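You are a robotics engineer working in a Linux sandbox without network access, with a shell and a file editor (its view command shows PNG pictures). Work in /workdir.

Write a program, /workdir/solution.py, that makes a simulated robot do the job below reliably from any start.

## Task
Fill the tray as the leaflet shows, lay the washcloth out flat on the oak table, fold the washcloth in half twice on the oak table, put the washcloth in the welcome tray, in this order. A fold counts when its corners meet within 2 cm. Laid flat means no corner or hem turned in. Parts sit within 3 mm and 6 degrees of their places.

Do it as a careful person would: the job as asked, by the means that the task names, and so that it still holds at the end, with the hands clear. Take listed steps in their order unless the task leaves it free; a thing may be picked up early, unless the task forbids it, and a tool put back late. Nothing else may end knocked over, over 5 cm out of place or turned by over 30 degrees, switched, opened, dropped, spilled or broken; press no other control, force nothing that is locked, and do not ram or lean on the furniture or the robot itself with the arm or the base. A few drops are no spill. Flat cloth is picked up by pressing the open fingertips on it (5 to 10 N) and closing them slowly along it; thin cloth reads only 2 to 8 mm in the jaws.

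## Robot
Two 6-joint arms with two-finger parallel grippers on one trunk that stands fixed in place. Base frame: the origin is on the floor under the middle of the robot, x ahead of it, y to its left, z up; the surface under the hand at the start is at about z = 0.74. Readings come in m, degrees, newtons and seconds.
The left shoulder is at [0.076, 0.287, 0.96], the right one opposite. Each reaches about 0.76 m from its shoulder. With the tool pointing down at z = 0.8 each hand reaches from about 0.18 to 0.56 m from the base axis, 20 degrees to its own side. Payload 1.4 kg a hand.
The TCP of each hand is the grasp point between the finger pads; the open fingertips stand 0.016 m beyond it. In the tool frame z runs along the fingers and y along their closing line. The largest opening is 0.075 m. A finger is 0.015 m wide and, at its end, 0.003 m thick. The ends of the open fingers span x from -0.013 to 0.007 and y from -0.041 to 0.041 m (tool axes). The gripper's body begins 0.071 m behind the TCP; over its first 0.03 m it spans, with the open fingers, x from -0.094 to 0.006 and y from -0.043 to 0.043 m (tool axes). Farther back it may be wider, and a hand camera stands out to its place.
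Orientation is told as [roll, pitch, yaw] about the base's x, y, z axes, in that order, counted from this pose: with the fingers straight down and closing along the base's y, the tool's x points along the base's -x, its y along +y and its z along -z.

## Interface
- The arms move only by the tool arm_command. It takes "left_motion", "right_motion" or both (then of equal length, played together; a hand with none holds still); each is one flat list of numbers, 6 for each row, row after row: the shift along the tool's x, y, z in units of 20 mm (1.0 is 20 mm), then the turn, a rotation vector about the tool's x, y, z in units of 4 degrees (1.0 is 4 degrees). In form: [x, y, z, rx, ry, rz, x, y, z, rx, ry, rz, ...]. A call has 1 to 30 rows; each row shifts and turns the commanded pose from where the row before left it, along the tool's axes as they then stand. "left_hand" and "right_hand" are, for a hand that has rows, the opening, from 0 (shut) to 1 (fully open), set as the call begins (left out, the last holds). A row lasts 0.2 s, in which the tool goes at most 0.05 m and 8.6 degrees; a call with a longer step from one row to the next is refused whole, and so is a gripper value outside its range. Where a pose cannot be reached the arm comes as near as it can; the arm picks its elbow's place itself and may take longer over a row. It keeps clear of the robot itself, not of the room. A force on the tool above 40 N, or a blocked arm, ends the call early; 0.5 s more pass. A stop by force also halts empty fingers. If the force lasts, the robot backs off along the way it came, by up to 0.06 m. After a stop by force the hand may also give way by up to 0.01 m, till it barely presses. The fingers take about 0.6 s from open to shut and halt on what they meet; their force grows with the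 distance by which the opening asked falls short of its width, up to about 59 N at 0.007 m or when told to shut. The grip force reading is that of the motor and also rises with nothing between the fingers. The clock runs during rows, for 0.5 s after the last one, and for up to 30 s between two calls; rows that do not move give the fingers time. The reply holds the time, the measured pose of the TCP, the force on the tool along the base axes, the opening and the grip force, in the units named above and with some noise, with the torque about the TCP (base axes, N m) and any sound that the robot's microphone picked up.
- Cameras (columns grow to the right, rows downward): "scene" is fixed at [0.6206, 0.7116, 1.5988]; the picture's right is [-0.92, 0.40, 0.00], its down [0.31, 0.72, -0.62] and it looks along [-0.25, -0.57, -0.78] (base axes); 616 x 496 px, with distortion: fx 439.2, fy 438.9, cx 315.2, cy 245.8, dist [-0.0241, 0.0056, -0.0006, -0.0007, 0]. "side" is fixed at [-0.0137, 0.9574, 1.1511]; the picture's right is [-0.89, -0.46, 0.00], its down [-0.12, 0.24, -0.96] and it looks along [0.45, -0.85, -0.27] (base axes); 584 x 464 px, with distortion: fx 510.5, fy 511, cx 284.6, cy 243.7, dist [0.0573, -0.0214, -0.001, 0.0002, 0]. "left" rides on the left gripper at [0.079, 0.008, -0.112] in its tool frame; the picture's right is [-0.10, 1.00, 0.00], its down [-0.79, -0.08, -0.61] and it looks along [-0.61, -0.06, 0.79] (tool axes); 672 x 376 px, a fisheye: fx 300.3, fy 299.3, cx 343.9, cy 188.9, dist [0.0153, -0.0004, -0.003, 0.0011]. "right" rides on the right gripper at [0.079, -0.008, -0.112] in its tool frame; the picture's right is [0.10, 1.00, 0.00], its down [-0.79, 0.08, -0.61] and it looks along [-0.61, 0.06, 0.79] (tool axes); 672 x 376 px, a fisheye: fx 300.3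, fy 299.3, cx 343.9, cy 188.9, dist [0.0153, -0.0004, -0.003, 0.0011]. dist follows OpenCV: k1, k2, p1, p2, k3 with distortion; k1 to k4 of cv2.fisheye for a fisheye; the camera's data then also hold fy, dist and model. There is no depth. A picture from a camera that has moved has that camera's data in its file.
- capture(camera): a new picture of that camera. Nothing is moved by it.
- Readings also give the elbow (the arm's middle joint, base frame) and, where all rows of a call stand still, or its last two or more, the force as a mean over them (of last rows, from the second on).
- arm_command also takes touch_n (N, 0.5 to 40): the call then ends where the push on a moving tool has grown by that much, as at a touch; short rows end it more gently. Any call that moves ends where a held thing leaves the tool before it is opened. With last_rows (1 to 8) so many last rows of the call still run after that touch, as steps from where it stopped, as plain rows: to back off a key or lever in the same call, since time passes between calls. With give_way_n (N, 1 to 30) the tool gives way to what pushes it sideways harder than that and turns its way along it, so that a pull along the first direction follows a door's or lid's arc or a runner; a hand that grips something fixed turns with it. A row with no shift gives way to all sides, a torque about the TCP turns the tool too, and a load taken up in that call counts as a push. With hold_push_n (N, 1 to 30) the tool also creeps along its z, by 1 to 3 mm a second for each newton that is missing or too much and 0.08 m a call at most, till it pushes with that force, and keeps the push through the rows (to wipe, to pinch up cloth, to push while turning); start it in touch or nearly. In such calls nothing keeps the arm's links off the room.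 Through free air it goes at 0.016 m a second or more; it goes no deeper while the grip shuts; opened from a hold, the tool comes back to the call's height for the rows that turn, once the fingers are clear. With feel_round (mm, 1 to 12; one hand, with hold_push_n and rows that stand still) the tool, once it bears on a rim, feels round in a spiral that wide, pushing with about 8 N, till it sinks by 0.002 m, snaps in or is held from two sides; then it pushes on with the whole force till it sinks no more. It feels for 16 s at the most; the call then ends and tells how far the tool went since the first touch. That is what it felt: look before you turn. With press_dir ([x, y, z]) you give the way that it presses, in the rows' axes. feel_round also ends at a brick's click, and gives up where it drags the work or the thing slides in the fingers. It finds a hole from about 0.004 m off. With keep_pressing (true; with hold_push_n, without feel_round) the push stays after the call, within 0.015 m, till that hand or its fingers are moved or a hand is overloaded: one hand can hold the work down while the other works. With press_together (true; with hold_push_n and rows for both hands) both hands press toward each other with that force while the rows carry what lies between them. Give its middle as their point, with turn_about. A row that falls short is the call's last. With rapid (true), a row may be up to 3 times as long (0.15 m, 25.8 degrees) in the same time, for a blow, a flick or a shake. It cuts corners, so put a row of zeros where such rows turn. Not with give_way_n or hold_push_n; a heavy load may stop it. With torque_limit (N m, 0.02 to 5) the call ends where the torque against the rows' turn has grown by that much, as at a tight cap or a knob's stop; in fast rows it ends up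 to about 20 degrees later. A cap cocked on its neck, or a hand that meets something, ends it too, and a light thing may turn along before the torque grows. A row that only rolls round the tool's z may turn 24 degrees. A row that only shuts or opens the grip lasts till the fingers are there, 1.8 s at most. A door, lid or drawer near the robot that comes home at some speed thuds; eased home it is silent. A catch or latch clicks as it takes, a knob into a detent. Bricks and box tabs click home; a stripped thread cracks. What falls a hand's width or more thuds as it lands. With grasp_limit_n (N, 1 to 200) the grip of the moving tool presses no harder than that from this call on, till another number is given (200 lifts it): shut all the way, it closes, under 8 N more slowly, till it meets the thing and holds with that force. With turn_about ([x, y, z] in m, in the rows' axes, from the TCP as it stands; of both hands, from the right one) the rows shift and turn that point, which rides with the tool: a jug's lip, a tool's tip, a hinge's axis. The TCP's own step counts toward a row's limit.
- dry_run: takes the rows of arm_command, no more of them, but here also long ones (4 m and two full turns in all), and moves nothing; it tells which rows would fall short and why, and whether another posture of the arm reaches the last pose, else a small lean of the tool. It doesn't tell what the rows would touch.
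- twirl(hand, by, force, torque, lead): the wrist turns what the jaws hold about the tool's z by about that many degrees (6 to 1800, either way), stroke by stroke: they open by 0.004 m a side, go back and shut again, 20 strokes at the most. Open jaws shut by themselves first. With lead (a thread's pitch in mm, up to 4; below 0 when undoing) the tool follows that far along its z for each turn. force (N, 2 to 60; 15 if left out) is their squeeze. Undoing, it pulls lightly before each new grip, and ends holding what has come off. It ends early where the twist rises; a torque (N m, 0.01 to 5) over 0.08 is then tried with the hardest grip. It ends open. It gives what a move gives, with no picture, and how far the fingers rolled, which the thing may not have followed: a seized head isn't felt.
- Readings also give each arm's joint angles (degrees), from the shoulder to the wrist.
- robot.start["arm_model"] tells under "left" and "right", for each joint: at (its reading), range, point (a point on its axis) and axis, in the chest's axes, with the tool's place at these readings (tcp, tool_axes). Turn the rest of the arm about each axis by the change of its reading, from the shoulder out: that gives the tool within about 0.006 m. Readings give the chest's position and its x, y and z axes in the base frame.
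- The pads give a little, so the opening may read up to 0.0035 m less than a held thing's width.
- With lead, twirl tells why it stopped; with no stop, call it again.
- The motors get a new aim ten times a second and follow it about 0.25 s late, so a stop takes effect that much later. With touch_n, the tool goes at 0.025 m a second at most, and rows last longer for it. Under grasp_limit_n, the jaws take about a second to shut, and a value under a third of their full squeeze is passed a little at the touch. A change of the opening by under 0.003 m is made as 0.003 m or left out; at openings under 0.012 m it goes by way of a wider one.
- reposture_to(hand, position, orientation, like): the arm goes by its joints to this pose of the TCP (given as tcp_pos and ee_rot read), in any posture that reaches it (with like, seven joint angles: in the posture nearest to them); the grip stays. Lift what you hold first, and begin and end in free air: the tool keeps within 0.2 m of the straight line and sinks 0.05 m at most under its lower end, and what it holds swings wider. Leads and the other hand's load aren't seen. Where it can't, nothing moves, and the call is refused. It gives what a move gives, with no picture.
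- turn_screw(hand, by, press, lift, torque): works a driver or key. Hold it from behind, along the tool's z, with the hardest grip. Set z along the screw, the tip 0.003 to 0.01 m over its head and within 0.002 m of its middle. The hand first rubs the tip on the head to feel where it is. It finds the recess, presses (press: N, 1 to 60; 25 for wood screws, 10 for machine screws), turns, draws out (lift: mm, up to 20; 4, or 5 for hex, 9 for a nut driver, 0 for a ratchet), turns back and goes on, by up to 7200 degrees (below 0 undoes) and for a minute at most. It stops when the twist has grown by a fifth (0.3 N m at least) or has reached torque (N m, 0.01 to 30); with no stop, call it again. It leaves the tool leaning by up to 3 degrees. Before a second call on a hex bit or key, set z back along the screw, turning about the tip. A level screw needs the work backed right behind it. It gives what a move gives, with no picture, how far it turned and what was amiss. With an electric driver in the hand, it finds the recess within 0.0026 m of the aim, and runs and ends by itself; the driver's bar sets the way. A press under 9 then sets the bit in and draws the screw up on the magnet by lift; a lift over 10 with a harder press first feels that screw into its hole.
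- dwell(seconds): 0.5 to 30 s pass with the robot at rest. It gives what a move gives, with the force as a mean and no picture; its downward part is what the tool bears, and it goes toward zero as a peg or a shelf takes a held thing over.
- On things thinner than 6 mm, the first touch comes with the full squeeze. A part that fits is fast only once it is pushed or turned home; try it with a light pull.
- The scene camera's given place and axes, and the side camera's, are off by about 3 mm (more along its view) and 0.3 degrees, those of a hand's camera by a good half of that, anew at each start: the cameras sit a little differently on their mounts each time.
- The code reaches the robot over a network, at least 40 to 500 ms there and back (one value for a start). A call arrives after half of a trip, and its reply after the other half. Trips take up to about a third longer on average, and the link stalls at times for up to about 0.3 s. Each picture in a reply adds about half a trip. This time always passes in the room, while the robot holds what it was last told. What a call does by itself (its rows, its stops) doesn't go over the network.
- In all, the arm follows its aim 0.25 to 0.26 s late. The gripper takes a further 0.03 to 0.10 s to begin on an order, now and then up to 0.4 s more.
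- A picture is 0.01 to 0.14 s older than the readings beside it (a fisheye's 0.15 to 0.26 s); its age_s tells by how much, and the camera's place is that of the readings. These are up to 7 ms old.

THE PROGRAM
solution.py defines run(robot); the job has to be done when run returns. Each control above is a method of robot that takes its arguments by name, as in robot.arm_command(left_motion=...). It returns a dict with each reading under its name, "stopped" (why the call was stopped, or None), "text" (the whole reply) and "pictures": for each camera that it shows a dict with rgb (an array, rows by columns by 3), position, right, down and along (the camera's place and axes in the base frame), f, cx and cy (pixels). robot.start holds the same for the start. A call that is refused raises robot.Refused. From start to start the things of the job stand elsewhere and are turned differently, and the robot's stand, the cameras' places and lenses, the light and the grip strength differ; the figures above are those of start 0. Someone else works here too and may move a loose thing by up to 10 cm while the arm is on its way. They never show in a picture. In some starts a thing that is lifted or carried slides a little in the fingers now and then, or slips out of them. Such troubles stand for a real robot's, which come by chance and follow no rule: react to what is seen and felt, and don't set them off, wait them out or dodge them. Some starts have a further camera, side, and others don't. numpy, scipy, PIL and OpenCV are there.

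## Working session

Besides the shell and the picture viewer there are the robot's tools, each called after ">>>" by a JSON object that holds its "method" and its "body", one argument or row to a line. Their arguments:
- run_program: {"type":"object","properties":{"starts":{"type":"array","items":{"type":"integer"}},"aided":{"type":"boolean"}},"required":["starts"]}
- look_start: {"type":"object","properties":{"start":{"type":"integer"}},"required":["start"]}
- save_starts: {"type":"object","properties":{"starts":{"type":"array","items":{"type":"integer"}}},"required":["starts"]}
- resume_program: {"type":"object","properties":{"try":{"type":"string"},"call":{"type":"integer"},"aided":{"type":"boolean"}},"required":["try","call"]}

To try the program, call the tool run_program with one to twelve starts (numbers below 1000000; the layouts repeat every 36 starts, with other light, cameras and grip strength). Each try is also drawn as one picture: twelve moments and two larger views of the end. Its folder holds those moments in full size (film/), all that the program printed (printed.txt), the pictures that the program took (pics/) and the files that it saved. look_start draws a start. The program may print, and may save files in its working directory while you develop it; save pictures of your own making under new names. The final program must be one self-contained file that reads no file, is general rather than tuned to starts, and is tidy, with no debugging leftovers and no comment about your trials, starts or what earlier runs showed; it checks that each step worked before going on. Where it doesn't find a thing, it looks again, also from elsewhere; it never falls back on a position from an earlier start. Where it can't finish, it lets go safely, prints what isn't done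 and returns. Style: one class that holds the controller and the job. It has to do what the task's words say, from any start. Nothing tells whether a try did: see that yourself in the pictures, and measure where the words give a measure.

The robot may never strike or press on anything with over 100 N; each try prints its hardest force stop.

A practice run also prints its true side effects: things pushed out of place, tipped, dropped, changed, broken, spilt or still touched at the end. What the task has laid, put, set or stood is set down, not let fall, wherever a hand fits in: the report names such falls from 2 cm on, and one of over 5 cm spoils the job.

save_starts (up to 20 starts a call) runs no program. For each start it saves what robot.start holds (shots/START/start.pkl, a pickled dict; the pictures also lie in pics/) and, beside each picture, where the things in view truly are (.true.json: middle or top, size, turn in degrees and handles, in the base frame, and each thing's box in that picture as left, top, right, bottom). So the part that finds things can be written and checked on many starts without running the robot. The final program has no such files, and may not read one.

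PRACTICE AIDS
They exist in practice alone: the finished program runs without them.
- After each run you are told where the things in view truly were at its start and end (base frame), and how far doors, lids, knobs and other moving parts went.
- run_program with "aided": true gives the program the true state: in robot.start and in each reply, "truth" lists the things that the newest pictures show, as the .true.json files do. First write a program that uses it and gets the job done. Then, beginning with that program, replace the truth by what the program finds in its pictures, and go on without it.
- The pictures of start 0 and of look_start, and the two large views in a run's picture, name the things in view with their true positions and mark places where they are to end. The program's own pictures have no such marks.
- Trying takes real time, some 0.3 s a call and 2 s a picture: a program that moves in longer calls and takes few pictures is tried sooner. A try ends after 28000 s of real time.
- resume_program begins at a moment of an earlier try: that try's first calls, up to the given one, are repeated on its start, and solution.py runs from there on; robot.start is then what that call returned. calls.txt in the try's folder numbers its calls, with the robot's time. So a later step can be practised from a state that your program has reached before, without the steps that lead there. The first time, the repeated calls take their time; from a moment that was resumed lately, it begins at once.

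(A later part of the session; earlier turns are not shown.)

```bash
cd /workdir/dev; wc -l src/*.py; sed -n 1,400p src/g_parts.py
```

```text
   177 src/a_head.py
   252 src/b_arm.py
   269 src/c_sight.py
   227 src/d_plan.py
    14 src/e_reach.py
   259 src/f_find.py
   690 src/g_parts.py
   619 src/h_cloth.py
    81 src/i_job.py
  2588 total

    # ------------------------------------------------------------------ keeping track of the parts

    def note(self, name, place, axes):
        """Remember where a part rests."""
        balls = PARTS[name]["balls"]
        posts = [(x, y, r, z + r) for (x, y, z), r in zip(place + balls[:, :3] @ axes.T, balls[:, 3])]
        self.things[name] = dict(place=place, axes=axes, posts=posts)

    def middle(self, name):
        thing = self.things[name]
        return thing["place"] + thing["axes"] @ PARTS[name]["balls"][:, :3].mean(0)

    def far_out(self, name):
        """Whether a part is the flower and lies so near the leaflet that no finger gets behind it."""
        return name == "flower" and self.middle(name)[0] > self.tray[0] + 0.25

    def surroundings(self):
        """Patches of the table round the tray."""
        return [self.patch(self.tray_points([x, y, 0]), half, TABLE + 0.02) for x, y, half in (
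            (0.02, 0.27, (0.13, 0.15)), (0.2, 0.27, (0.11, 0.15)), (0.22, 0.05, (0.09, 0.15)),
            (0.17, -0.13, (0.14, 0.09)), (-0.06, -0.16, (0.14, 0.06)))]

    def survey(self):
        """Get the bearings, look round the tray and note all parts that can be made out."""
        views = self.get_bearings()
        self.find_edge(views)
        views += [self.observe(HANDS, patch, 0.3, 15) for patch in self.surroundings()]
        views = [view for view in views if view is not None]
        for name in PARTS:
            found = self.find(views, name)
            if found and found[2] > SURE:
                self.note(name, *found[:2])

    def search(self, name):
        """Find a part anew, standing or fallen: first about where it was, then all round the tray."""
        clues = [self.middle(name)] if name in self.things else self.clues
        self.clues, views = [], []
        self.things.pop(name, None)
        if "seat" in PARTS[name] and any(size((clue - self.seat(name)[0])[:2]) < 0.1 for clue in clues) and self.inspect_seat(name):
            return
        patches = [self.patch(clue, 0.11, TABLE + 0.02) for clue in clues * 2]
        for patch in patches + 2 * (self.surroundings() + [self.patch(self.tray, 0.14), self.patch((0.22, self.tray[1]), (0.06, 0.2))]):
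            views.append(self.observe(HANDS, patch, 0.28, 15, views))
            views = [view for view in views if view is not None]
            found = self.find(views, name, True, clues)
            if found and found[2] > SURE / 2:
                for _ in range(1 + (name == "vase")):
                    closer = self.observe(HANDS, self.patch(found[0], 0.06, found[0][2] + 0.02), 0.22, 45, views[-1:], 1.0)
                    views += [closer] * (closer is not None)
                found = self.find(views, name, True, clues)
                if found and found[2] > SURE:
                    return self.note(name, *found[:2])
        if "seat" not in PARTS[name] or not self.inspect_seat(name):
            raise RuntimeError(f"the {name} is not to be seen")

    def track(self, view, name, reach=12):
        """Correct a part's pose from a new picture; False if it is not about where it was."""
        thing = self.things[name]
        place, axes, match = self.fit_part([view], name, thing["place"], thing["axes"], self.resting(name, thing["axes"]),
                                           (reach, reach / 2, 4, 2.5, 2))
        if name == "flower" and abs(axes[2, 2]) < 0.9:
            place, axes = self.head_end([view], place, axes)
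        if match > FAIR:
            self.note(name, spot(place, thing["place"][2]), turn(twist(axes @ thing["axes"].T) * UP) @ thing["axes"])
        self.things[name]["seen"] = match > FAIR
        return match > FAIR

    def track_tray(self, view, pivot, search=0.0):
        """Correct the tray's pose from a hand's picture, most exactly about a point of it; False if it does not match."""
        fit = self.fit_to_tray(view, search)
        if fit is None:
            return False
        change = view["axes"] @ fit["axes"].T
        found = view["place"] + change @ (self.tray_points(pivot) - fit["place"])
        yaw = self.tray[2] + twist(change)[2]
        self.tray = np.r_[(found - turn([0, 0, yaw]) @ pivot)[:2], yaw]
        for name in self.seated:
            self.note(name, *self.seat(name))
        return True

    def refind_tray(self):
        """Look at the whole tray, which may have been moved."""
        views = []
        for _ in range(4):
            view = self.observe(HANDS, self.patch(self.tray, 0.17), 0.36, 15, views)
            if view is not None:
                views.append(view)
                if self.track_tray(view, np.zeros(3), 2):
                    return
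                known, rough = self.tray, self.spot_tray(view)
                self.tray = known if rough is None else rough
                if self.track_tray(view, np.zeros(3), 4):
                    return
                self.tray = known
        raise RuntimeError("the tray cannot be made out")

    def seat(self, name):
        """The pose that a part is to have in the tray."""
        return self.tray_points(PARTS[name]["seat"]), turn([0, 0, self.tray[2] + np.pi / 2])

    # ------------------------------------------------------------------ planning grasps

    def grasps(self, name, final):
        """Tool places and axes with which a part can be taken as it rests, its widths, the openings, and costs.

        A flower is held by its head for the vase and by its stem to be laid elsewhere. Skewed jaws turn a part as they shut.
        The tray's rim must not lie between them, and a way from which the camera has failed to see the part costs more.
        """
        part, place, axes = PARTS[name], self.things[name]["place"], self.things[name]["axes"]
        along, pitches = axes[:, 2], np.arange(-55, 46, 5)
        point, clear, options = place + (part["grip"] if along[2] > -0.9 else 0.011) * along, 0.003, []
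        if part["square"]:
            points = place + part["mesh"].reshape(-1, 3) @ axes.T
            point, clear = spot(points.mean(0), points[:, 2].max() - 0.007), 0.012
            skews = [0] if final or name == "block" else (-22, -11, 0, 11, 22)
            for across, flip, skew in itertools.product(axes.T[abs(axes[2]) < 0.5], (90, -90), skews):
                opening = min(JAW, round(np.ptp(points @ toward(heading(across) + skew)) + 0.02, 3))
                options += [(point, facing(heading(across) + flip + skew, pitch), round(np.ptp(points @ across), 3), opening,
                             abs(skew) / 15) for pitch in pitches]
                if name == "block" and not skew:
                    tools = [facing(heading(across) + flip + yaw, pitch) for yaw in (-10, 0, 10) for pitch in range(-58, -45, 2)]
                    options += [(point - 0.009 * tool[:, 2], tool, 0.044, 0.07, 2.5) for tool in tools]
        else:
            width = 0.041 if name == "flower" else 0.03
            yaws = range(0, 360, 10) if abs(along[2]) > 0.9 else heading(along) + np.array([0] if final else [0, 180])
            cost = name == "flower" and not final
            options = [(point, facing(yaw, pitch), width, width + 0.02, cost) for yaw in yaws for pitch in pitches]
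            if abs(along[2]) < 0.9 and name != "flower" and not final:
                options += [(place + at * along, facing(yaw + skew, pitch), width, 0.05 + abs(skew) / 2000, 0.5 + abs(skew) / 10)
                            for at in (0.011, 0.024, 0.037) for yaw in yaws for skew in range(-30, 31, 15) for pitch in pitches]
        if name == "flower" and along[2] < 0.9 and not final:
            clear = 0.001
            for at, flip, pitch, roll in itertools.product((0.014, 0.024, 0.045), range(0, 360, 180 if along[2] > -0.9 else 90),
                                                           pitches[:-5], range(-45, 46, 15)):
                tool = turn(np.radians(roll) * along) @ facing(heading(along) + flip, pitch)
                rim = 0.022 * unit(along * (tool[:, 2] @ along) - tool[:, 2])
                x, _, z = (((0.063 - at) * along + np.array([0 * rim, rim])) @ tool).T
                if (x > 0.012).all() or (x < 0.8 * z - 0.02).all() or (z > 0.022).all():
                    options += [(place + at * along, turn(np.radians(skew) * UP) @ tool, 0.005, 0.024 - abs(roll) / 15000,
                                 abs(roll) / 35 + abs(skew) / 30) for skew in range(-30, 31, 15)]
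            for skew, pitch, roll in itertools.product(range(-30, 31, 15) if along[2] > -0.9 else [], range(-65, -34, 5), (-30, -15, 0, 15, 30)):
                tool = turn(np.radians(skew) * UP) @ turn(np.radians(roll) * along) @ facing(heading(along), pitch)
                back = turn(np.radians(skew) * UP) @ turn(np.radians(roll) * along) @ facing(heading(along) + 180, pitch)
                options += [(point + 0.004 * UP, axes, 0.041, 0.068, 3 + abs(skew) / 15 + abs(roll) / 30) for axes in (tool, back)]
            for flip, pitch, roll in itertools.product((0, 180) if along[2] > -0.9 else [], range(-45, 46, 5), np.r_[-72:-53:3, 54:73:3]):
                tool = turn(np.radians(roll) * along) @ facing(heading(along) + flip, pitch)
                tip = spot(place + 0.04 * along, self.floor(place) + 0.005) + 0.009 * unit(spot(tool[:, 2], 0))
                if self.scoops(tool):
                    options.append((tip - TIP * tool[:, 2] + 0.013 * tool[:, 1] * np.sign(tool[2, 1]), tool, 0.005, 0.026, 3 + abs(pitch) / 30))
        points, tools, widths, openings, costs = (np.array(column) for column in zip(*options))
        tips = (tools[:, 2, :1] * FINGER[:4, 0] + tools[:, 2, 2:] * FINGER[:4, 2]).min(1) - abs(tools[:, 2, 1]) * (openings / 2 + 0.003)
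        floor = self.floor(self.middle(name))
        back = np.clip((floor + clear - points[:, 2] - tips) / -tools[:, 2, 2], 0, None)
        costs = costs + np.where(back < 0.012 + 0.003 * part["square"], 60 * back, np.inf)
        points = points - back[:, None] * tools[..., 2]
        sweep = points + TIP * tools[..., 2] + np.linspace(-0.5, 0.5, 21)[:, None, None] * openings[:, None] * tools[..., 1]
        sweep[..., 2] = np.maximum(sweep[..., 2] - 0.003, floor + 0.002)
        costs[self.ground(sweep).min(0) < 0] = np.inf
        for middle, tool in self.blind:
            costs += 3 * ramp(size(tools[..., 0] - tool[:, 0]), 0.9, 0.4) * (size(middle - self.middle(name)) < 0.012)
        costs += abs(np.degrees(np.arcsin(tools[:, 2, 0])) + 25) / 60 * (abs(along[2]) > 0.9 or not final)
        return points, tools, widths, openings, costs

    @staticmethod
    def scoops(tool):
        """Whether a tool lies on its side, so that its lower finger has to slide along the table to get under a part."""
        return abs(tool[2, 1]) > 0.75

    @staticmethod
    def retreat(tools):
        """The direction in which a tool comes to a grasp and leaves it."""
        return unit(0.35 * UP - tools[..., 2])

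    def strain(self, hand, places, tools, opening, skip):
        """Cost of tool poses at the table, with the way there and up; infinite where they cannot be had."""
        if len(places) > 20000:
            return np.concatenate([self.strain(hand, *half, skip) for half in zip(*(np.array_split(rows, 2) for rows in (places, tools, opening)))])
        shifts = np.stack([0 * places, 0.025 * self.retreat(tools), 0.05 * self.retreat(tools), 0 * places + 0.04 * UP])
        q = self.joints_for(hand, places + shifts, np.broadcast_to(tools, (4,) + tools.shape))
        slack = self.slack(hand, q).min(0)
        cost = np.where(slack > 2.5, 1.5 * ramp(slack, 14, 2) ** 2 + (q[0, :, 4] - np.pi / 2) ** 2 + 0.1 * abs(q[0, :, 5]), np.inf)
        for width in np.unique(opening[np.isfinite(cost)]):
            some = np.isfinite(cost) & (opening == width)
            room = self.room(hand, q[:3, some], width, [*skip, "arm"], low=True).min(0)
            cost[some] += np.where(room > 0.001, 2 * ramp(room, 0.015, 0) ** 2, np.inf)
        return cost + 2 * ramp(tools[:, 2, 0], -0.7, -0.92)

    def plan(self, name, targets, hands=HANDS, final=False):
        """The easiest grasp that takes a part to one of these (place, axes, cost); None if none does."""
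        place, axes = self.things[name]["place"], self.things[name]["axes"]
        places, tools, widths, openings, costs = self.grasps(name, final)
        ends, turns, extras = (np.array(column) for column in zip(*targets))
        changes, best, planting = turns @ axes.T, dict(cost=np.inf), name == "flower" and final
        for hand in hands:
            taking = costs + self.strain(hand, places, tools, openings, [name])
            good = np.argsort(taking)[:min(250, np.isfinite(taking).sum())]
            if len(good):
                g, t = (index.ravel() for index in np.meshgrid(good, np.arange(len(targets))))
                there = ends[t] + (changes[t] @ (places[g] - place)[..., None])[..., 0]
                then = changes[t] @ tools[g]
                total = taking[g] + extras[t] + self.strain(hand, there, then, widths[g] + 2 * RELEASE * (1 + planting), [name] + ["vase"] * planting)
                if final:
                    total += ramp(abs(wrap(heading(then[:, :, 1].T) - 110)), 20, 120) * 4 + 4 * ramp(then[:, 2, 0], -0.25, 0.1)
                    total[then[:, 2, 0] < -0.85] = np.inf
                k = total.argmin()
                if total[k] < best["cost"]:
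                    best = dict(cost=total[k], final=final, name=name, hand=hand, width=widths[g[k]], opening=openings[g[k]], target=t[k],
                                offset=(places[g[k]] - place) @ axes, tool=axes.T @ tools[g[k]], place=ends[t[k]], axes=turns[t[k]], then=then[k])
        return best if "hand" in best else None

    @staticmethod
    def turned(name, axes):
        """All axes of a part that count as the same as these."""
        if name == "soap":
            return [axes * signs for signs in ((1, 1, 1), (-1, -1, 1), (1, -1, -1), (-1, 1, -1))]
        return [axes @ turn(np.radians(yaw) * UP) for yaw in range(0, 360, 10)]

    def plan_to_seat(self, name, earlier, pose=None):
        """A plan that seats a part once the earlier ones are seated, from where it rests or from another pose."""
        things = dict(self.things)
        for other in earlier:
            self.note(other, *self.seat(other))
        if pose is not None:
            self.note(name, *pose)
        place, axes = self.seat(name)
        plan = self.plan(name, [(place + 0.024 * UP * (option[2, 2] < 0), option, 0) for option in self.turned(name, axes)], final=True)
        self.things = things
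        return plan

    def plan_to_bay(self, name, earlier):
        """A plan that lays a part in the tray's bay, as near as can be to the way in which it is best taken for its seat.

        Soap that stands on an edge is tilted until it will settle on its face.
        """
        part, now = PARTS[name], self.things[name]["axes"]
        local = np.concatenate([part["mesh"].reshape(-1, 3)] + [part["crown"]] * (name == "flower"))
        attitudes, long, targets, tried = [now] + [np.eye(3)] * int(name != "flower" and now[2, 2] < 0.9), 0 if part["square"] else 2, [], {}
        if now[2, 2] < -0.9 and not part["square"]:
            attitudes = [turn(np.radians(72 if name == "flower" else 90) * toward(way)) @ now for way in range(0, 360, 30)]
        if abs(now[2, 2]) < 0.9 and self.far_out(name):
            attitudes = [now @ turn(np.radians(roll) * UP) for roll in (0, 55, -55)]
        if part["square"] and abs(now[2, 2]) < 0.5:
            attitudes = [turn(np.radians(tilt) * np.cross(now[:, 2], UP)) @ now for tilt in (0, 56, -56)]

        def laid(middle, axes):
            points = local @ axes.T
            return middle - spot((points.max(0) + points.min(0)) / 2, points[:, 2].min()), axes

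        def dead_end(middle, axes):
            """From 0 to 1: how hard the part would be to seat from a pose."""
            key = (*middle, *np.round(6 * axes[:, long]), abs(axes[2, 2]) > 0.8)
            if key not in tried:
                onward = self.plan_to_seat(name, earlier, laid(middle, axes))
                tried[key] = 1.0 if onward is None else ramp(onward["cost"], 3, 5)
            return tried[key]

        for x, y in itertools.product((-0.09, -0.045), (-0.045, 0.045, -0.155)):
            middle = self.tray_points([x, y, BAY_FLOOR * (y > -0.1)])
            if self.gap(middle, [name]) < 0.045:
                continue
            out = heading(middle - self.arm["right"]["base"])
            for axes, yaw in itertools.product(attitudes, range(0, 360, 15)):
                before, axes, after = (turn(np.radians(yaw + off) * UP) @ axes for off in (-15, 0, 15))
                cost = abs(wrap(heading(axes[:, long]) - out - 90, 180)) / 15 * (axes[2, long] < 0.9)
                cost += 3 * (abs(axes[2, 2]) < 0.8 and name != "flower") + 5 * size(middle[:2] - self.arm["right"]["base"][:2]) + 3 * (y < -0.1)
                targets.append((*laid(middle, axes), cost, 5 * dead_end(middle, axes) + 2 * dead_end(middle, before) + 2 * dead_end(middle, after)))
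        plan = self.plan(name, [(place, axes, cost + snag) for place, axes, cost, snag in targets]) if targets else None
        return plan and dict(plan, cost=plan["cost"] - targets[plan["target"]][3])

    # ------------------------------------------------------------------ taking and setting down

    def clear_pose(self, hand, place, axes, way=UP, below=0.0):
        """The first pose along a way from this one in which the hand and its load are above the clutter."""
        for far in np.arange(0.05, 0.3, 0.01):
            there = place + far * way
            if there[2] - max(below, 0.03) > TABLE + CLUTTER + 0.005:
                tool = self.eased(hand, there, axes, JAW)
                if self.room(hand, self.joints_for(hand, there, tool), JAW, ["arm"]) > 0.01:
                    return there, tool
        raise RuntimeError(f"no room over the table for the {hand} hand")

    def take(self, plan):
        """Grasp and lift a part as planned; False, with the hand clear again, if it lies otherwise or the jaws catch more than it.

        A part that was found again in the same spot after the hand's camera missed it is taken on trust.
        """
        name, hand = plan["name"], plan["hand"]
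        hidden = any(size(middle - self.middle(name)) < 0.012 for middle, _ in self.blind)
        tool = self.things[name]["axes"] @ plan["tool"]
        slide = 0.028 * unit(spot(tool[:, 2], 0)) * self.scoops(tool)

        def grasp():
            thing = self.things[name]
            return thing["place"] + thing["axes"] @ plan["offset"] - slide, thing["axes"] @ plan["tool"]

        planned, tool = grasp()
        way = self.retreat(tool)
        self.park(OTHER[hand])
        self.travel(hand, self.joints_for(hand, *self.clear_pose(hand, planned, tool, way)), plan["opening"])
        for stations, step in (([0.045], 0.02), ([0.01, 0], 0.015)):
            seen = self.track(self.look(hand), name)
            place, tool = grasp()
            slack = self.slack(hand, self.joints_for(hand, place + np.outer((0.045, 0), way), np.stack([tool, tool])))
            if not (seen or hidden) or size(place - planned) > 0.015 or slack.min() < -1:
                self.blind += [(self.middle(name), tool)] * (not seen)
                self.rise(hand)
                return False
            self.steer(hand, [(place + far * way, tool) for far in stations], step)
        if slide.any():
            self.steer(hand, [(place - 0.007 * UP, tool), (place - 0.007 * UP + slide, tool)], 0.005)
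        else:
            self.settle(hand, place, tool, 0.0015, 2)
        self.hold_still([hand], 2, 0.0, grasp_limit_n=12 if name == "flower" else 45)
        place, tool = self.pose(hand)
        self.squeeze(name, place, tool)
        thing = self.things[name]
        leeway = self.resting(name, thing["axes"], 0.0015) * [1, 1, 3, 1, 1, 0.3]
        found, axes, match = self.fit_part([self.look(hand)], name, thing["place"], thing["axes"], leeway, (8, 6, 4, 2.5, 2))
        if match < FAIR:
            found, axes = thing["place"], thing["axes"]
        self.load = dict(name=name, hand=hand, width=self.width(hand), place=(found - place) @ tool, axes=tool.T @ axes,
                         origin=dict(name=name, hand=hand, place=spot(found, thing["place"][2]), axes=axes, then=tool))
        self.busy.add(hand)
        spare = 0.007 if name == "flower" or PARTS[name]["square"] else 0.0002
        if not max(plan["width"] - 0.008, 0.001) < self.width(hand) < plan["width"] + spare:
            self.release(plan["opening"])
            return False
        place, tool = self.goal(hand)
        self.steer(hand, [(place + 0.035 * UP, tool)], 0.012)
        self.steer(hand, [self.clear_pose(hand, place, tool, below=self.hang())], 0.02)
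        del self.things[name]
        return True

    def squeeze(self, name, place, tool):
        """Note a part where shut jaws leave it: square to them and midway between them."""
        found, axes, across = self.things[name]["place"], self.things[name]["axes"], tool[:, 1]
        level = [axis for axis in (axes.T if PARTS[name]["square"] else axes.T[2:]) if abs(axis[2]) < 0.5]
        if level:
            along = min(level + [np.cross(UP, level[0])], key=lambda axis: abs(unit(axis) @ across))
            spin = turn(-np.arctan(along @ across / (np.cross(UP, along) @ across)) * UP)
            found, axes = place + spin @ (found - place), spin @ axes
        centre = found + axes[:, 2] * (PARTS[name]["grip"] if name == "flower" else PARTS[name]["balls"][:, 2].mean())
        shove = across if self.scoops(tool) else spot(across, 0)
        self.note(name, found - shove * ((centre - place) @ across) / (shove @ across), axes)

    def load_pose(self, place, tool):
        """Pose of the held part for a pose of the tool."""
        return place + tool @ self.load["place"], tool @ self.load["axes"]

    def hang(self):
        """How far the held part reaches from the TCP."""
        return size(self.load["place"]) + 0.01

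    def fit_load(self, views):
        """Pose of the held part in the room and its match, from its hand's picture and any others."""
        name, (place, tool) = self.load["name"], views[0]["tool"]
        found, axes = self.load_pose(place, tool)

        def fit(drop, shift, swing, slide, reaches):
            leeway = np.kron(np.eye(2), tool) * [shift, 0.0007, shift, swing / 2, swing, swing / 2]
            leeway[:3, 3:] = np.cross(leeway[3:, 3:].T, found + axes @ PARTS[name]["balls"][:, :3].mean(0) - place).T
            return self.fit_part(views, name, found - drop * UP, axes, np.c_[leeway, [0, 0, slide, 0, 0, 0]], reaches)

        if len(views) > 1:
            return fit(0, 0.004, 0.05, 0.005, (8, 6, 4, 2.5, 2))
        firm = fit(0, 0.001, 0.015, 0.001, (6, 4, 2.5, 2))
        slid = max((fit(drop, 0.001, 0.05, 0.005, (16, 10, 6, 4, 2.5, 2)) for drop in (0, 0.008, 0.016, -0.008)), key=lambda trial: trial[2])
        return slid if slid[2] > firm[2] + 0.1 else firm

    def check_load(self, *views):
        """Correct the part's pose in the jaws, in which it may have slid; False if the pictures do not show it well enough."""
        load, (place, tool) = self.load, views[0]["tool"]
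        if self.width(load["hand"]) < load["width"] / 2:
            raise RuntimeError(f"the {load['name']} has slipped from the jaws")
        found, axes, match = self.fit_load(views)
        if match > FAIR / len(views):
            load["place"], load["axes"] = (found - place) @ tool, tool.T @ axes
        return match > FAIR / len(views)

    def tool_for(self, place, axes, tool):
        """The tool pose near these tool axes that gives the held part this pose; a round part keeps its spin."""
        held = tool @ self.load["axes"]
        if PARTS[self.load["name"]]["square"]:
            tool = axes @ self.load["axes"].T
        else:
            tool = turn(np.cross(held[:, 2], axes[:, 2])) @ tool
        return place - tool @ self.load["place"], tool

    def carry(self, hand, place, tool):
        """Bring the held part over a pose of the tool, and see that it is still in the jaws."""
        self.travel(hand, self.joints_for(hand, *self.clear_pose(hand, place, tool, below=self.hang())), step=0.03, below=self.hang())
        view = self.look(hand)
        self.check_load(view)
        return view

    def release(self, opening=0.0):
        """Open the jaws, at first barely so that they flick nothing, and take the hand away from what it held."""
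        hand, name, width = self.load["hand"], self.load["name"], self.width(self.load["hand"])
        place, tool = self.pose(hand)
```

```bash
cd /workdir/dev; sed -n 400,720p src/g_parts.py; cat src/i_job.py
```

```text
        place, tool = self.pose(hand)
        self.note(name, *self.load_pose(place, tool))
        self.load = None
        self.busy.discard(hand)
        self.steer(hand, [(place + 0.3 * (self.goal(hand)[0] - place), tool)])
        for gap in (width + RELEASE, max(opening, width + 2 * RELEASE + 0.001)):
            self.hold_still([hand], 2, gap)
        self.steer(hand, [(self.goal(hand)[0] + 0.045 * self.retreat(tool), tool)], 0.012)
        view = self.look(hand)
        self.rise(hand)
        return view

    def rise(self, hand):
        """Take an empty hand above the clutter."""
        if self.room(hand, self.joints(hand), skip=["arm"]) < 0.005:
            place, tool = self.goal(hand)
            self.steer(hand, [self.clear_pose(hand, place - 0.03 * UP, tool)])

    def withdraw(self, hands=HANDS):
        """Take empty hands above the clutter, by way of a step aside if they are in each other's way."""
        for hand in hands:
            for _ in range(3):
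                try:
                    self.rise(hand)
                    break
                except RuntimeError:
                    self.step_aside(hand)

    def set_down(self, plan):
        """Stand or lay the held part on a level face; False if it is not seen to stay as it was put."""
        hand, name = plan["hand"], plan["name"]
        self.carry(hand, *self.tool_for(plan["place"], plan["axes"], plan["then"]))
        place, tool = self.tool_for(plan["place"], plan["axes"], plan["then"])
        self.steer(hand, [(place + 0.03 * UP, tool), (place + 0.015 * UP, tool), (place + 0.006 * UP, tool)], 0.025)
        self.sink(hand, self.pose(hand)[0][2] - place[2] + 0.002)
        view = self.release()
        self.note(name, spot(self.things[name]["place"], plan["place"][2]), plan["axes"])
        return self.track(view, name) and (name != "soap" or abs(plan["axes"][2]).max() > 0.99)

    def mouth(self, view, name):
        """Where a picture shows the opening of a part's seat; None if it does not."""
        point = self.tray_points(spot(PARTS[name]["seat"], PARTS[name]["rim"]))
        if name == "flower":
            _, shift, depth = self.mark(view, "vase", *self.seat("vase"), 2.5 / size(point - view["place"]))
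            return self.on_level(view, self.project(view, point) + shift, point[2]) if depth > MARKED else None
        fit = self.fit_to_tray(view, 1)
        return None if fit is None else self.on_level(view, self.project(fit, point), point[2])

    def line_up(self, helped):
        """Measure the held part against the opening under it, if helped also from the side; returns that opening."""
        hand, name = self.load["hand"], self.load["name"]
        view = self.look(hand)
        self.track_tray(view, spot(PARTS[name]["seat"], TRAY_TOP))
        mouth = self.mouth(view, name)
        if mouth is None or not self.check_load(view):
            raise RuntimeError(f"the {name} and its place are not to be made out")
        side = helped and self.observe([OTHER[hand]], self.patch(mouth, 0.04, mouth[2] + 0.005), 0.2, 52, [view], 1.2)
        seen = self.mouth(side, name) if side else None
        if seen is not None:
            self.check_load(self.look(hand), dict(side, place=side["place"] + mouth - seen))
        return mouth

    def approach(self, hand, place, tool):
        """Come down to a pose with each joint turning the same way as ever, so that its friction and its play repeat."""
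        q = self.joints_for(hand, place - 0.0035 * UP, tool)
        if self.play({hand: self.within_range(hand, q - np.outer((1, 1, 0.6, 0.25, 0), RUN_UP))}):
            raise RuntimeError(f"the {hand} arm was stopped over the tray")

    def home_in(self, hand, place, tool, point):
        """Approach a pose again and again, until a point of the tool is read to be there."""
        aim = place
        for gain in (0.9, 0.6, 0.5, 0.5, 0.5, 0):
            self.approach(hand, aim, tool)
            there, axes = self.pose(hand)
            miss = place + tool @ point - there - axes @ point
            self.say("   miss", miss * 1000)
            if size(miss[:2]) < 0.0008 and abs(miss[2]) < 0.0025:
                return
            aim = aim + gain * miss

    def sink(self, hand, depth):
        place, tool = self.goal(hand)
        self.steer(hand, [(place - depth * UP, tool)], 0.005)

    def press_in(self, hand, level):
        """Let the tool creep down until its load bears; if that is above a level, feel round for the opening.

        A tool that points far forward cannot feel, as its wrist gives. Ending on a touch brings the command back to the tool.
        """
        down = (-UP @ self.aim[hand][1]).tolist()
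        stopped = self.hold_still([hand], 12, hold_push_n=4, press_dir=down)
        self.say("   crept", (self.pose(hand)[0][2] - level) * 1000, stopped, self.true_offset(self.load["name"]))
        if self.pose(hand)[0][2] > level and down[2] > 0.85:
            stopped = self.hold_still([hand], 2, hold_push_n=8, feel_round=6, press_dir=down)
            self.say("   felt", (self.pose(hand)[0][2] - level) * 1000, stopped is not None, self.true_offset(self.load["name"]))
        if not stopped:
            self.move(hand, self.goal(hand)[0] - 0.025 * UP, step=0.001, touch_n=0.5)

    def insert(self, plan):
        """Lower the held part into its seat and let go; a part that stays on the rim is lifted and tried nearer and farther."""
        hand, name = plan["hand"], plan["name"]
        seat = np.array(PARTS[name]["seat"])
        rim, flip = spot(seat, PARTS[name]["rim"]), (plan["place"][2] - TABLE - seat[2]) * UP
        spin = turn([0, 0, -self.tray[2]]) @ plan["axes"]

        def tool_at(point):
            return self.tool_for(point + flip, turn([0, 0, self.tray[2]]) @ spin, plan["then"])

        for _ in range(3):
            known = self.tray
            if not self.track_tray(self.carry(hand, *tool_at(self.tray_points(seat))), rim, 2):
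                self.refind_tray()
            if size(self.tray[:2] - known[:2]) < 0.012:
                break
        mouth = self.tray_points(rim)
        for attempt, farther in enumerate(np.array([0, 0.0015, 0.005, -0.003, 0.008, -0.006]) * (0.4 if name == "flower" else 1)):
            self.steer(hand, [tool_at(mouth + 0.03 * UP)], 0.02)
            self.approach(hand, *tool_at(mouth + 0.015 * UP))
            mouth = self.line_up(attempt > 0 or name == "flower")
            place, tool = tool_at(mouth + 0.004 * UP)
            place -= (farther + GLOSS * (name == "vase")) * unit(spot(tool[:, 0], 0))
            self.home_in(hand, place, tool, self.load["place"])
            depth = min(rim[2] - seat[2], 0.01 if name == "flower" else 0.016, (place + TIP * tool[:, 2] - mouth)[2] - 0.008)
            if name == "vase" or attempt and "flask" in name:
                self.press_in(hand, place[2] - 0.004 - depth / 2)
            else:
                self.sink(hand, self.pose(hand)[0][2] - place[2] + 0.017)
            found, axes, _ = self.fit_load([self.look(hand)])
            miss = found - flip - mouth
            self.say("insert", name, attempt, "at", miss * 1000, np.degrees(np.arccos(abs(axes[2, 2]))))
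            if miss[2] < -0.42 * depth and size(miss[:2]) < 0.007 + abs(farther) and abs(axes[2, 2]) > 0.98:
                break
            self.sink(hand, -0.025)
            self.check_load(self.look(hand))
        else:
            raise RuntimeError(f"the {name} does not go into its place")
        bottom = tool_at(self.tray_points(seat))[0][2]
        for _ in range(1 + (name == "flower")):
            if self.pose(hand)[0][2] > bottom + 0.0015:
                self.sink(hand, self.pose(hand)[0][2] - bottom + 0.001)
        self.say("left", self.pose(hand)[0][2] - bottom)
        return self.release(plan["opening"] - 0.004 if name == "flower" else 0)

    def inspect_seat(self, name, view=None):
        """Look for a part in or on its seat, upright or cocked, from two sides unless a given picture shows it home."""
        place, axes = self.seat(name)
        if view is not None:
            self.note(name, *self.fit_part([view], name, place, axes, self.resting(name, axes, 0.001, 0.003), (14, 8, 4, 2.5, 2))[:2])
            if name != "flower" and self.sits(name) and self.shows([view], name, **self.things[name]):
                return True
            self.note(name, place, axes)
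        views = []
        for slant, distance in ((55, 0.2), (25, 0.2), (45, 0.24), (35, 0.27), (30, 0.3)):
            view = len(views) < 2 and self.observe(HANDS, self.patch(place, 0.05, TABLE + 0.05), distance, slant, views, 1.0)
            view = view and self.fit_to_tray(view, 2)
            views += [view] * bool(view)
        mouth = spot(place, TABLE + PARTS[name]["rim"])
        starts = [(place, axes), (mouth, axes)] + [
            (place if name == "flower" else mouth - 0.004 * UP, turn(lean * toward(way)) @ axes)
            for lean in ((0.1,) if name == "flower" else (0.25, 0.5)) for way in range(0, 360, 45)]
        leeway = self.resting(name, axes, 0.002, 0.004) * [1, 1, 0.2 if name == "flower" else 1, 1, 1, 1]
        trials = [self.fit_part(views, name, *start, leeway, (14, 8, 4, 2.5, 2)) for start in starts]
        found = max(trials, key=lambda trial: trial[2] + 0.05 * (trial is trials[0]))
        self.say("inspect", name, found[2], (found[0] - place) * 1000, np.degrees(np.arccos(found[1][2, 2])))
        self.things.pop(name, None)
        if self.shows(views, name, *found[:2]):
            self.note(name, *found[:2])
        return name in self.things

    def shows(self, views, name, place, axes, **_):
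        """Whether pictures bear out a pose of a part."""
        depths = [self.mark(view, name, place, axes, 3)[2] for view in views if PARTS[name]["mark"]]
        if name == "vase" and max(depths, default=0) < MARKED:
            return False
        if name == "flower" and len(views) > 1 and min(depths) > 0.6 * MARKED:
            return True
        return self.fit_part(views, name, place, axes, self.resting(name, axes) / 10, (2,))[2] > FAIR

    def sits(self, name, tries=0):
        """Whether a part was last seen upright in its seat; the more tries it has taken, the more lean will do."""
        place, axes = self.seat(name)
        thing = self.things[name]
        off = self.middle(name) - place - axes @ PARTS[name]["balls"][:, :3].mean(0)
        return size(off[:2]) < 0.004 and abs(off[2]) < 0.005 and abs(thing["axes"][2, 2]) > np.cos(np.radians(min(3.6 + 0.3 * tries, 5.5)))

    def recover(self):
        """After a mishap: put back whatever is still held, and take the hands clear of the table."""
        if self.load:
            hand, origin = self.load["hand"], self.load["origin"]
            self.clues = [self.pose(hand)[0], origin["place"]]
            if self.width(hand) > max(self.load["width"] / 2, 0.001):
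                try:
                    self.sink(hand, -np.clip(TABLE + CLUTTER + self.hang() - self.goal(hand)[0][2], 0, None))
                    self.set_down(origin)
                except RuntimeError:
                    if self.load:
                        place, axes = self.load_pose(*self.goal(hand))
                        height = (place + PARTS[self.load["name"]]["mesh"] @ axes.T)[..., 2].min() - self.floor(place)
                        self.move(hand, self.goal(hand)[0] - max(height - 0.002, 0.001) * UP, step=0.008)
                        self.release()
        self.load = None
        self.busy.clear()
        self.withdraw()

    def choose(self, name, earlier=()):
        """The next plan for a part: to its seat if that is easy once the earlier parts are seated, else to the bay."""
        direct = self.plan_to_seat(name, earlier)
        if direct is not None and direct["cost"] < (5 if self.floor(self.middle(name)) > TABLE else 2.5):
            return direct
        return self.plan_to_bay(name, earlier) or direct

    def rake(self, name):
        """Push a part that is hard to grasp into easier reach with shut fingertips; False if no hand can."""
        thing, balls, count = self.things[name], PARTS[name]["balls"], 15000
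        centres = thing["place"] + balls[:, :3] @ thing["axes"].T
        middle, best = np.average(centres, 0, balls[:, 3] ** 3), dict(cost=np.inf)
        for hand in HANDS:
            out = heading(middle - self.arm[hand]["base"])
            ways, heights = toward(self.dice.uniform(0, 360, count)), self.dice.uniform(0.007, 0.022, (count, 1))
            tools = facing(out + self.dice.uniform(-20, 20, count), self.dice.uniform(-70, 20, count))
            tools = tools @ turn(self.dice.uniform(-2, 2, (count, 1)) * UP)
            start = spot(middle, self.floor(middle)) + heights * UP - (balls[:, 3].max() + 0.017) * ways - TIP * tools[..., 2]
            path = start + np.array([0.04 * self.retreat(tools)] + [far * ways for far in (0, 0.018, 0.036, 0.053, 0.07)])
            swept = centres + np.array([0.015, 0.03, 0.05])[:, None, None, None] * ways[:, None]
            free = (np.minimum(self.gap(swept, [name]), self.ground(swept + 0.012 * UP) + 0.01) - balls[:, 3]).min(-1)
            cost = abs(size((middle + 0.05 * ways - self.arm[hand]["base"])[:, :2]) - 0.35) + 0.03 * ramp(free, 0.02, -0.01).sum(0) + heights[:, 0]
            q = self.joints_for(hand, path, np.broadcast_to(tools, (6,) + tools.shape))
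            some = np.flatnonzero(self.slack(hand, q).min(0) > 2)
            room = np.concatenate([self.room(hand, q[:2, some], 0, ["arm"], True), self.room(hand, q[2:, some], 0, [name, "arm"], True)]).min(0)
            for k in some[room > 0.003]:
                if cost[k] < best["cost"]:
                    best = dict(cost=cost[k], hand=hand, path=[(place, tools[k]) for place in path[:, k]])
        if "hand" not in best:
            return False
        hand, path = best["hand"], best["path"]
        self.say("rake", name, hand, best["cost"], path[1][0], path[-1][0] - path[1][0])
        self.park(OTHER[hand])
        self.travel(hand, self.joints_for(hand, *self.clear_pose(hand, *path[1], self.retreat(path[1][1]))), 0)
        self.steer(hand, path, 0.01)
        self.rise(hand)
        self.see_block()
        return True

    def fill(self, name, earlier=()):
        """Get a part into its seat; while earlier parts are to come first, only to where they will not be in its way."""
        sure = name in self.things
        for attempt in range(self.patience):
            with self.attempt(self.recover):
                if not sure:
                    if attempt and not self.folded:
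                        self.uncover(name)
                    self.search(name)
                if self.sits(name, attempt):
                    self.seated.append(name)
                    return self.note(name, *self.seat(name))
                plan, sure = self.choose(name, earlier), False
                awkward = plan is None or plan["cost"] > max(9 - attempt, 6) and not self.far_out(name)
                if earlier and (awkward or plan["final"]):
                    return
                if awkward and (self.unblock(name) or self.rake(name)) or plan is None:
                    continue
                self.say("plan", name, plan["final"], plan["hand"], plan["cost"], "pitch", np.degrees(np.arcsin(plan["then"][2, 0])), "yaw", heading(-plan["then"][:, 0]))
                if not self.take(plan):
                    sure = self.things[name].get("seen", False)
                elif plan["final"]:
                    sure = self.inspect_seat(name, self.insert(plan))
                    self.clues = [self.seat(name)[0]] * (not sure)
                else:
                    sure = self.set_down(plan)
        if not earlier:
            raise RuntimeError(f"the {name} is not in its place")

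    def check_tray(self):
        """See that the parts sit in the tray, and seat again those that do not; the flower tells for the vase too."""
        self.refind_tray()
        view = self.observe(HANDS, self.patch(self.tray_points([0.1, 0, 0]), (0.04, 0.09), TABLE + 0.05), 0.25, 35)
        view = view and self.fit_to_tray(view, 2)
        for name in ORDER:
            if name != "vase":
                self.seated.remove(name)
                self.inspect_seat(name, view)
                self.fill(name)

    def fill_tray(self):
        """Seat all parts in the leaflet's order, having first fetched those that would be hard to take later."""
        self.survey()
        for k in range(len(ORDER) - 1, 0, -1):
            self.fill(ORDER[k], ORDER[:k])
        for name in ORDER:
            self.fill(name)
        self.check_tray()

    # ------------------------------------------------------------------ the job

    def see_block(self):
        """The flower block as it now stands; None if it is nowhere to be seen."""
        if "block" in self.things:
            view = self.observe(HANDS, self.patch(self.middle("block"), 0.05), 0.25, 20)
            if view and self.track(view, "block"):
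                return self.things["block"]
        with contextlib.suppress(RuntimeError):
            self.search("block")
        return self.things.get("block")

    def move_block(self, places, axes):
        """See to it that the flower block stands on one of these spots, turned as given."""
        for _ in range(self.patience // 2 if len(places) else 0):
            block = self.see_block()
            if block is None:
                break
            turned = min((block["axes"] @ turn(k * np.pi / 2 * UP) for k in range(4)), key=lambda option: size(twist(option @ axes.T)))
            self.note("block", block["place"], turned)
            self.say("block", (block["place"] - places[size(places - block["place"]).argmin()]) * 1000, np.degrees(twist(turned @ axes.T)[2]))
            if size(places - block["place"]).min() < 0.025 and size(twist(turned @ axes.T)) < np.radians(15):
                return
            plan = self.plan("block", [(place, axes, 0) for place in places])
            if plan is None:
                break
            with self.attempt(self.recover):
                if self.take(plan):
                    self.set_down(plan)
        raise RuntimeError("the flower block is not where it should be")

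    def set_block_aside(self):
        """Take the flower block to a free spot by the tray, having noted where it belongs."""
        self.home = self.home or self.things["block"]
        spots = self.tray_points([[0.21, 0.04, 0], [0.21, -0.04, 0], [0.1, -0.165, 0], [0, -0.165, 0], [-0.1, -0.165, 0]])
        if self.home["place"][0] - self.site[0] > CLOTH / 2 + 0.1:
            spots = np.r_[spots, [self.home["place"] + [-0.01, 0.22, 0]]]
        self.move_block(spots[self.gap(spots, ["block"]) > 0.045], self.home["axes"])

    def unblock(self, name):
        """Set the flower block aside, once only, if it stands close by a part; False if it does not."""
        if self.home or not self.see_block() or size((self.middle("block") - self.middle(name))[:2]) > 0.09:
            return False
        self.set_block_aside()
        return True

    def clear_site(self):
        """Note where the flower block stands, and set it aside if the cloth needs its place."""
        block = self.see_block()
        self.home = self.home or block
        if block and block["place"][0] - self.site[0] < CLOTH / 2 + 0.033 and abs(block["place"][1] - self.site[1]) < CLOTH / 2 + 0.06:
            self.set_block_aside()

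    def put_block_back(self):
        if self.home:
            self.move_block(self.home["place"][None], self.home["axes"])

    def stand_clear(self):
        for hand in HANDS:
            self.park(hand)

    def work(self):
        """Do the steps in their order; after one that fails, let go, tidy up and tell what is left."""
        steps = [("filling the tray", self.fill_tray), ("making room for the washcloth", self.clear_site),
                 ("flattening and folding the washcloth", self.fold_twice), ("putting it in the tray", self.stow),
                 ("seeing to the flower block", self.put_block_back), ("checking the tray", self.check_tray), ("standing clear", self.stand_clear)]
        for k, (_, step) in enumerate(steps):
            try:
                step()
            except MISHAPS as trouble:
                for remedy in (self.recover if self.load or k < 2 else self.abandon_cloth, self.put_block_back, self.recover, self.stand_clear):
                    with contextlib.suppress(*MISHAPS):
                        remedy()
                print(f"Stopped, as {trouble}. Not done:", ", ".join(name for name, _ in steps[k:]))
                return
        print("The tray is filled and holds the folded washcloth.")


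def run(robot):
    Housekeeper(robot).work()
```

```bash
cd /workdir/dev; cat devtools.py; cat exp/lib.py; cat t165.py; grep -n "" ../runs/080_start71/printed.txt | cut -c1-220 | tail -90
```

```text
import pickle, time, traceback, copy
NAMES = {'yellow flask': 'monoi flask', 'pink flask': 'lotion flask', 'blue flask': 'bath salts flask', 'vase': 'bud vase', 'flower': 'tiare flower', 'soap': 'guest soap', 'block': 'flower block'}
HALF = {'vase': .024, 'flower': .0335, 'soap': .012, 'block': .014}


def view_truth(H, name):
    T = H.spy.log[-1].get("truth") or {}
    if NAMES[name] in T and "welcome tray" in H.spy.truth:
        t = H.spy.truth["welcome tray"]
        return H.tray_points((np.array(T[NAMES[name]]["centre"]) - spot(t["centre"], TABLE)) @ turn([0, 0, np.radians(t["yaw"] + 90)]))



RESUME = None
PASSIVE = False


class Spy:
    """Development only: logs every call."""

    def __init__(self, robot):
        self.inner, self.start, self.log, self.calls = robot, robot.start, [], 0
        self.truth = {}
        self.note(robot.start)

    def note(self, reply):
        fresh = {t["name"] + (" top" if "top" in t else ""): t for t in reply.get("truth") or []}
        self.truth.update(fresh)
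        return fresh

    def __getattr__(self, name):
        def call(**args):
            self.calls += 1
            try:
                reply = getattr(self.inner, name)(**args)
            except Exception as error:
                self.log.append(dict(n=self.calls, kind=name, args=args, error=str(error)))
                raise
            self.log.append(dict(n=self.calls, kind=name, args=args, truth=self.note(reply),
                                 reply={k: v for k, v in reply.items() if k not in ("pictures", "truth", "arm_model")}))
            return reply
        call.__name__ = name
        return self.inner.Refused if name == "Refused" else call


class Dev(Housekeeper):
    def __init__(self, robot):
        spy = Spy(robot)
        self.spy, self.tag = spy, ""
        self.notes = open("notes.txt", "w")
        self.first_truth = robot.start.get("truth")
        super().__init__(spy)

    def say(self, *what):
        text = " ".join(np.array2string(w, precision=4, suppress_small=True, max_line_width=200) if isinstance(w, np.ndarray)
                        else f"{w:.4g}" if isinstance(w, float) else str(w) for w in what)
        print(f"[{self.spy.calls} t={self.now['t']:.0f}]", text, file=self.notes, flush=True)

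    def look(self, camera):
        view = super().look(camera)
        self.spy.log[-1].update(tag=self.tag, flaw={h: f.copy() for h, f in self.flaw.items()}, width=view.get("width"),
                                tray=None if self.tray is None else np.array(self.tray), camera=camera, mind=self.mind())
        view["n"] = self.spy.calls
        return view

    def mind(self):
        return copy.deepcopy({k: v for k, v in self.__dict__.items() if k in ("things", "seated", "load", "busy", "tray", "site", "edge")})

    def take(self, plan):
        self.tag = "take " + plan["name"]
        return super().take(plan)

    def insert(self, plan):
        self.tag = "seat " + plan["name"]
        return super().insert(plan)

    def set_down(self, plan, **k):
        self.tag = "lay " + plan["name"]
        return super().set_down(plan, **k)

    def flatten(self):
        self.tag = "flatten"
        return super().flatten()

    def survey(self):
        self.tag = "survey"
        super().survey()
        self.say("missing", [n for n in PARTS if n not in self.things])

    def stow(self):
        print("folded", spread_of(self)[-1], "t", round(self.now["t"]), end=" ")
        self.tag = "stow"
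        super().stow()
        print("stowed", spread_of(self)[-1], end=" ")

    def clear_site(self):
        if not PASSIVE: self.look("scene")
        print("parts", *[self.true_offset(n).astype(int) for n in ORDER], "t", round(self.now["t"]), end=" ")
        self.tag = "clear"
        return super().clear_site()

    def put_block_back(self):
        self.tag = "tidy"
        return super().put_block_back()

    def smooth(self, *a):
        done = super().smooth(*a)
        self.say("smooth", done)
        return done

    def fold_over(self, *a):
        self.tag = "fold1"
        return super().fold_over(*a)

    def fold_across(self, *a):
        self.tag = "fold2"
        return super().fold_across(*a)

    def true_offset(self, name):
        """truth: centre of a part from its seat, mm, and tilt"""
        T = self.spy.truth
        if NAMES[name] not in T: return None
        t = T["welcome tray"]
        c = (np.array(T[NAMES[name]]["centre"]) - spot(t["centre"], TABLE)) @ turn([0, 0, np.radians(t["yaw"] + 90)])
        return np.r_[(c - PARTS[name]["seat"] - HALF.get(name, .039) * UP) * 1000, T[NAMES[name]]["tilt"]].round()

    def sink(self, hand, depth):
        before = self.true_offset(self.load["name"]) if self.load and self.tag[:4] == "seat" else None
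        super().sink(hand, depth)
        if before is not None: self.say("   true", before, "->", self.true_offset(self.load["name"]))

    def search(self, name):
        self.tag = "search " + name
        self.say("search", name)
        return super().search(name)

    def track(self, view, name, *a):
        was = self.things[name]["place"]
        ok = super().track(view, name, *a)
        t = view_truth(self, name)
        self.say("  track", name, ok, ((self.things[name]["place"] - was) * 1000).round(1), "err", None if t is None else ((self.things[name]["place"] + self.things[name]["axes"][:, 2] * HALF.get(name, 0.039) - t) * 1000).round(1))
        return ok

    def check_load(self, *views):
        was = dict(self.load)
        ok = super().check_load(*views)
        self.say("  load", len(views), ((self.load["place"] - was["place"]) * 1000).round(1), np.degrees(twist(self.load["axes"] @ was["axes"].T)).round(1), "w", self.width(was["hand"]) * 1000, "" if ok else "POOR")
        return ok

    def play(self, tracks, grip=None, **options):
        mind, first = self.mind(), len(self.spy.log)
        result = super().play(tracks, grip, **options)
        self.spy.log[first].update(mind=mind)
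        self.spy.log[-1].update(tag=self.tag, aim=dict(self.aim), pose={h: self.pose(h) for h in HANDS})
        return result

    def own(self, p):
        t, tray = self.frames
        return self.tray_points((np.array(p, float) - spot(t["centre"], TABLE)) @ turn([0, 0, np.radians(t["yaw"] + 90)]), tray)

    def get_bearings(self):
        views = super().get_bearings()
        self.frames = self.spy.truth["welcome tray"], self.tray.copy()
        return views

    def corners(self, camera="scene"):
        if not PASSIVE: self.look(camera)
        return self.own(self.spy.truth["washcloth"]["own_corners"])

    def report(self, what, outline=None, *more):
        C = self.corners()
        if outline is not None:
            self.spy.log[-1].update(outline=outline, cloth_views=[v["n"] for v in self.cloth_views])
        self.spy.log[-1].update(report=what, corners=C)
        self.say(what, *more, "open", self.spy.truth["washcloth"]["lies_open"], "area", "" if outline is None else enclosed(outline) / CLOTH ** 2,
                 ((C - [0, 0, TABLE]) * 1000).round().astype(int).tolist())

    def state(self, hand, what=""):
        p, R = self.pose(hand)
        self.say(what, hand, "pos", p, "aim-read", (self.aim[hand][0] - self.reading(hand)[0]) * 1000, "F", np.array(self.now[hand + "_ft_force"]),
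                 "w", self.width(hand) * 1000, "gf", self.now[hand + "_grip_force"], self.now["stopped"])

    def dump(self):
        state = {k: v for k, v in self.__dict__.items() if k not in ("robot", "spy", "notes", "now")}
        pickle.dump(dict(log=self.spy.log, state=state, start={k: v for k, v in self.spy.start.items()}), open("log.pkl", "wb"))
        print("cpu", round(time.process_time()), "MB", __import__("resource").getrusage(0).ru_maxrss // 1024, "t", self.now["t"], "calls", self.spy.calls)

    def restore(self, run, call):
        old = pickle.load(open(f"/workdir/runs/{run}/log.pkl", "rb"))
        self.spy.start = old["start"]
        self.spy.truth = {}
        for key in ("arm", "mount", "flaw", "tray", "sightings", "first_truth", "oak", "backdrop", "frames"):
            if key in old["state"]:
                setattr(self, key, old["state"][key])
        self.__dict__.update([e for e in old["log"] if e["n"] <= call + 1 and "mind" in e][-1]["mind"] if "oak" in old["state"] else {})
        self.aim = dict([e for e in old["log"] if e["n"] <= call and "aim" in e][-1]["aim"])
        self.spy.log = [dict(e, kind="old " + e["kind"]) for e in old["log"] if e["n"] <= call]


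def run(robot):
    if RESUME:
        first, now = pickle.load(open(f"/workdir/runs/{RESUME[0]}/log.pkl", "rb"))["start"], robot.start

        class Shim:
            start = first

            def __getattr__(self, name):
                return getattr(robot, name)
        keeper = Dev(Shim())
        keeper.now = now
        keeper.restore(*RESUME)
        keeper.spy.calls = RESUME[1]
    else:
        keeper = Dev(robot)
    try:
        experiment(keeper)
    except Exception:
        print("\n".join(l for l in traceback.format_exc().splitlines() if not l.startswith("    "))[-500:])
    finally:
        keeper.dump()
def spread_of(H):
    C = H.corners()[:, :2]
    return (np.sort(size(C[:, None] - C)[np.triu_indices(4, 1)]) * 1000).round().astype(int)
from common import *
import job as jb, time
from job import *
for run in ('080_start71','080_start575','080_start35'):
    R=Run(run); H=R.H; H.blind=[]; H.edge=R.state['edge']
    t,tray=R.state['frames']
    own=lambda p:H.tray_points((np.array(p,float)-spot(t['centre'],TABLE))@turn([0,0,np.radians(t['yaw']+90)]),tray)
    H.tray=tray; H.things={}; H.seated=[]
    B=own([.699,.09,.74]); BA=turn(np.radians(-4)*UP); ax=turn(np.radians(87)*UP)@turn([0,np.radians(75),0]); F=spot(own([.751,.08,.751])-.0335*ax[:,2],.7428)
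    H.note('flower',F,ax)
    print(run,B,F)
    for dx in (0,.005,.01,.015):
        H.note('block',B+[dx,0,0],BA)
        p=H.plan('block',[(B+[dx-.01,.22,0],BA,0)]); print('  block',dx,p and (p['cost'].round(1),np.degrees(np.arccos(-p['then'][2,2])).round()),end=';')
    H.note('block',B+[-.01,.22,0],BA); print()
    for dx,yaw in [(0,0),(.005,0),(.01,0),(.015,0),(0,10),(0,-10)]:
        H.note('flower',F+[dx,0,0],turn(np.radians(yaw)*UP)@ax)
        places,tools,widths,openings,costs=H.grasps('flower',False)
        c=costs+H.strain('left',places,tools,openings,['flower']); k=c.argmin()
        print('  ',dx,yaw,np.isfinite(c).sum(),c.min().round(1),places[k],'pitch',np.degrees(np.arccos(-tools[k][2,2])).round(),'yaw',heading(tools[k][:,2]).round(),'x',tools[k][:,0])
    H.note('flower',F,ax); p=H.choose('flower'); print('  ',p and (p['cost'].round(1),p['place'],p['then'][:,2]))
1:failed the flower is not in its place
2:cpu 271 MB 293 t 1079.9 calls 484
```

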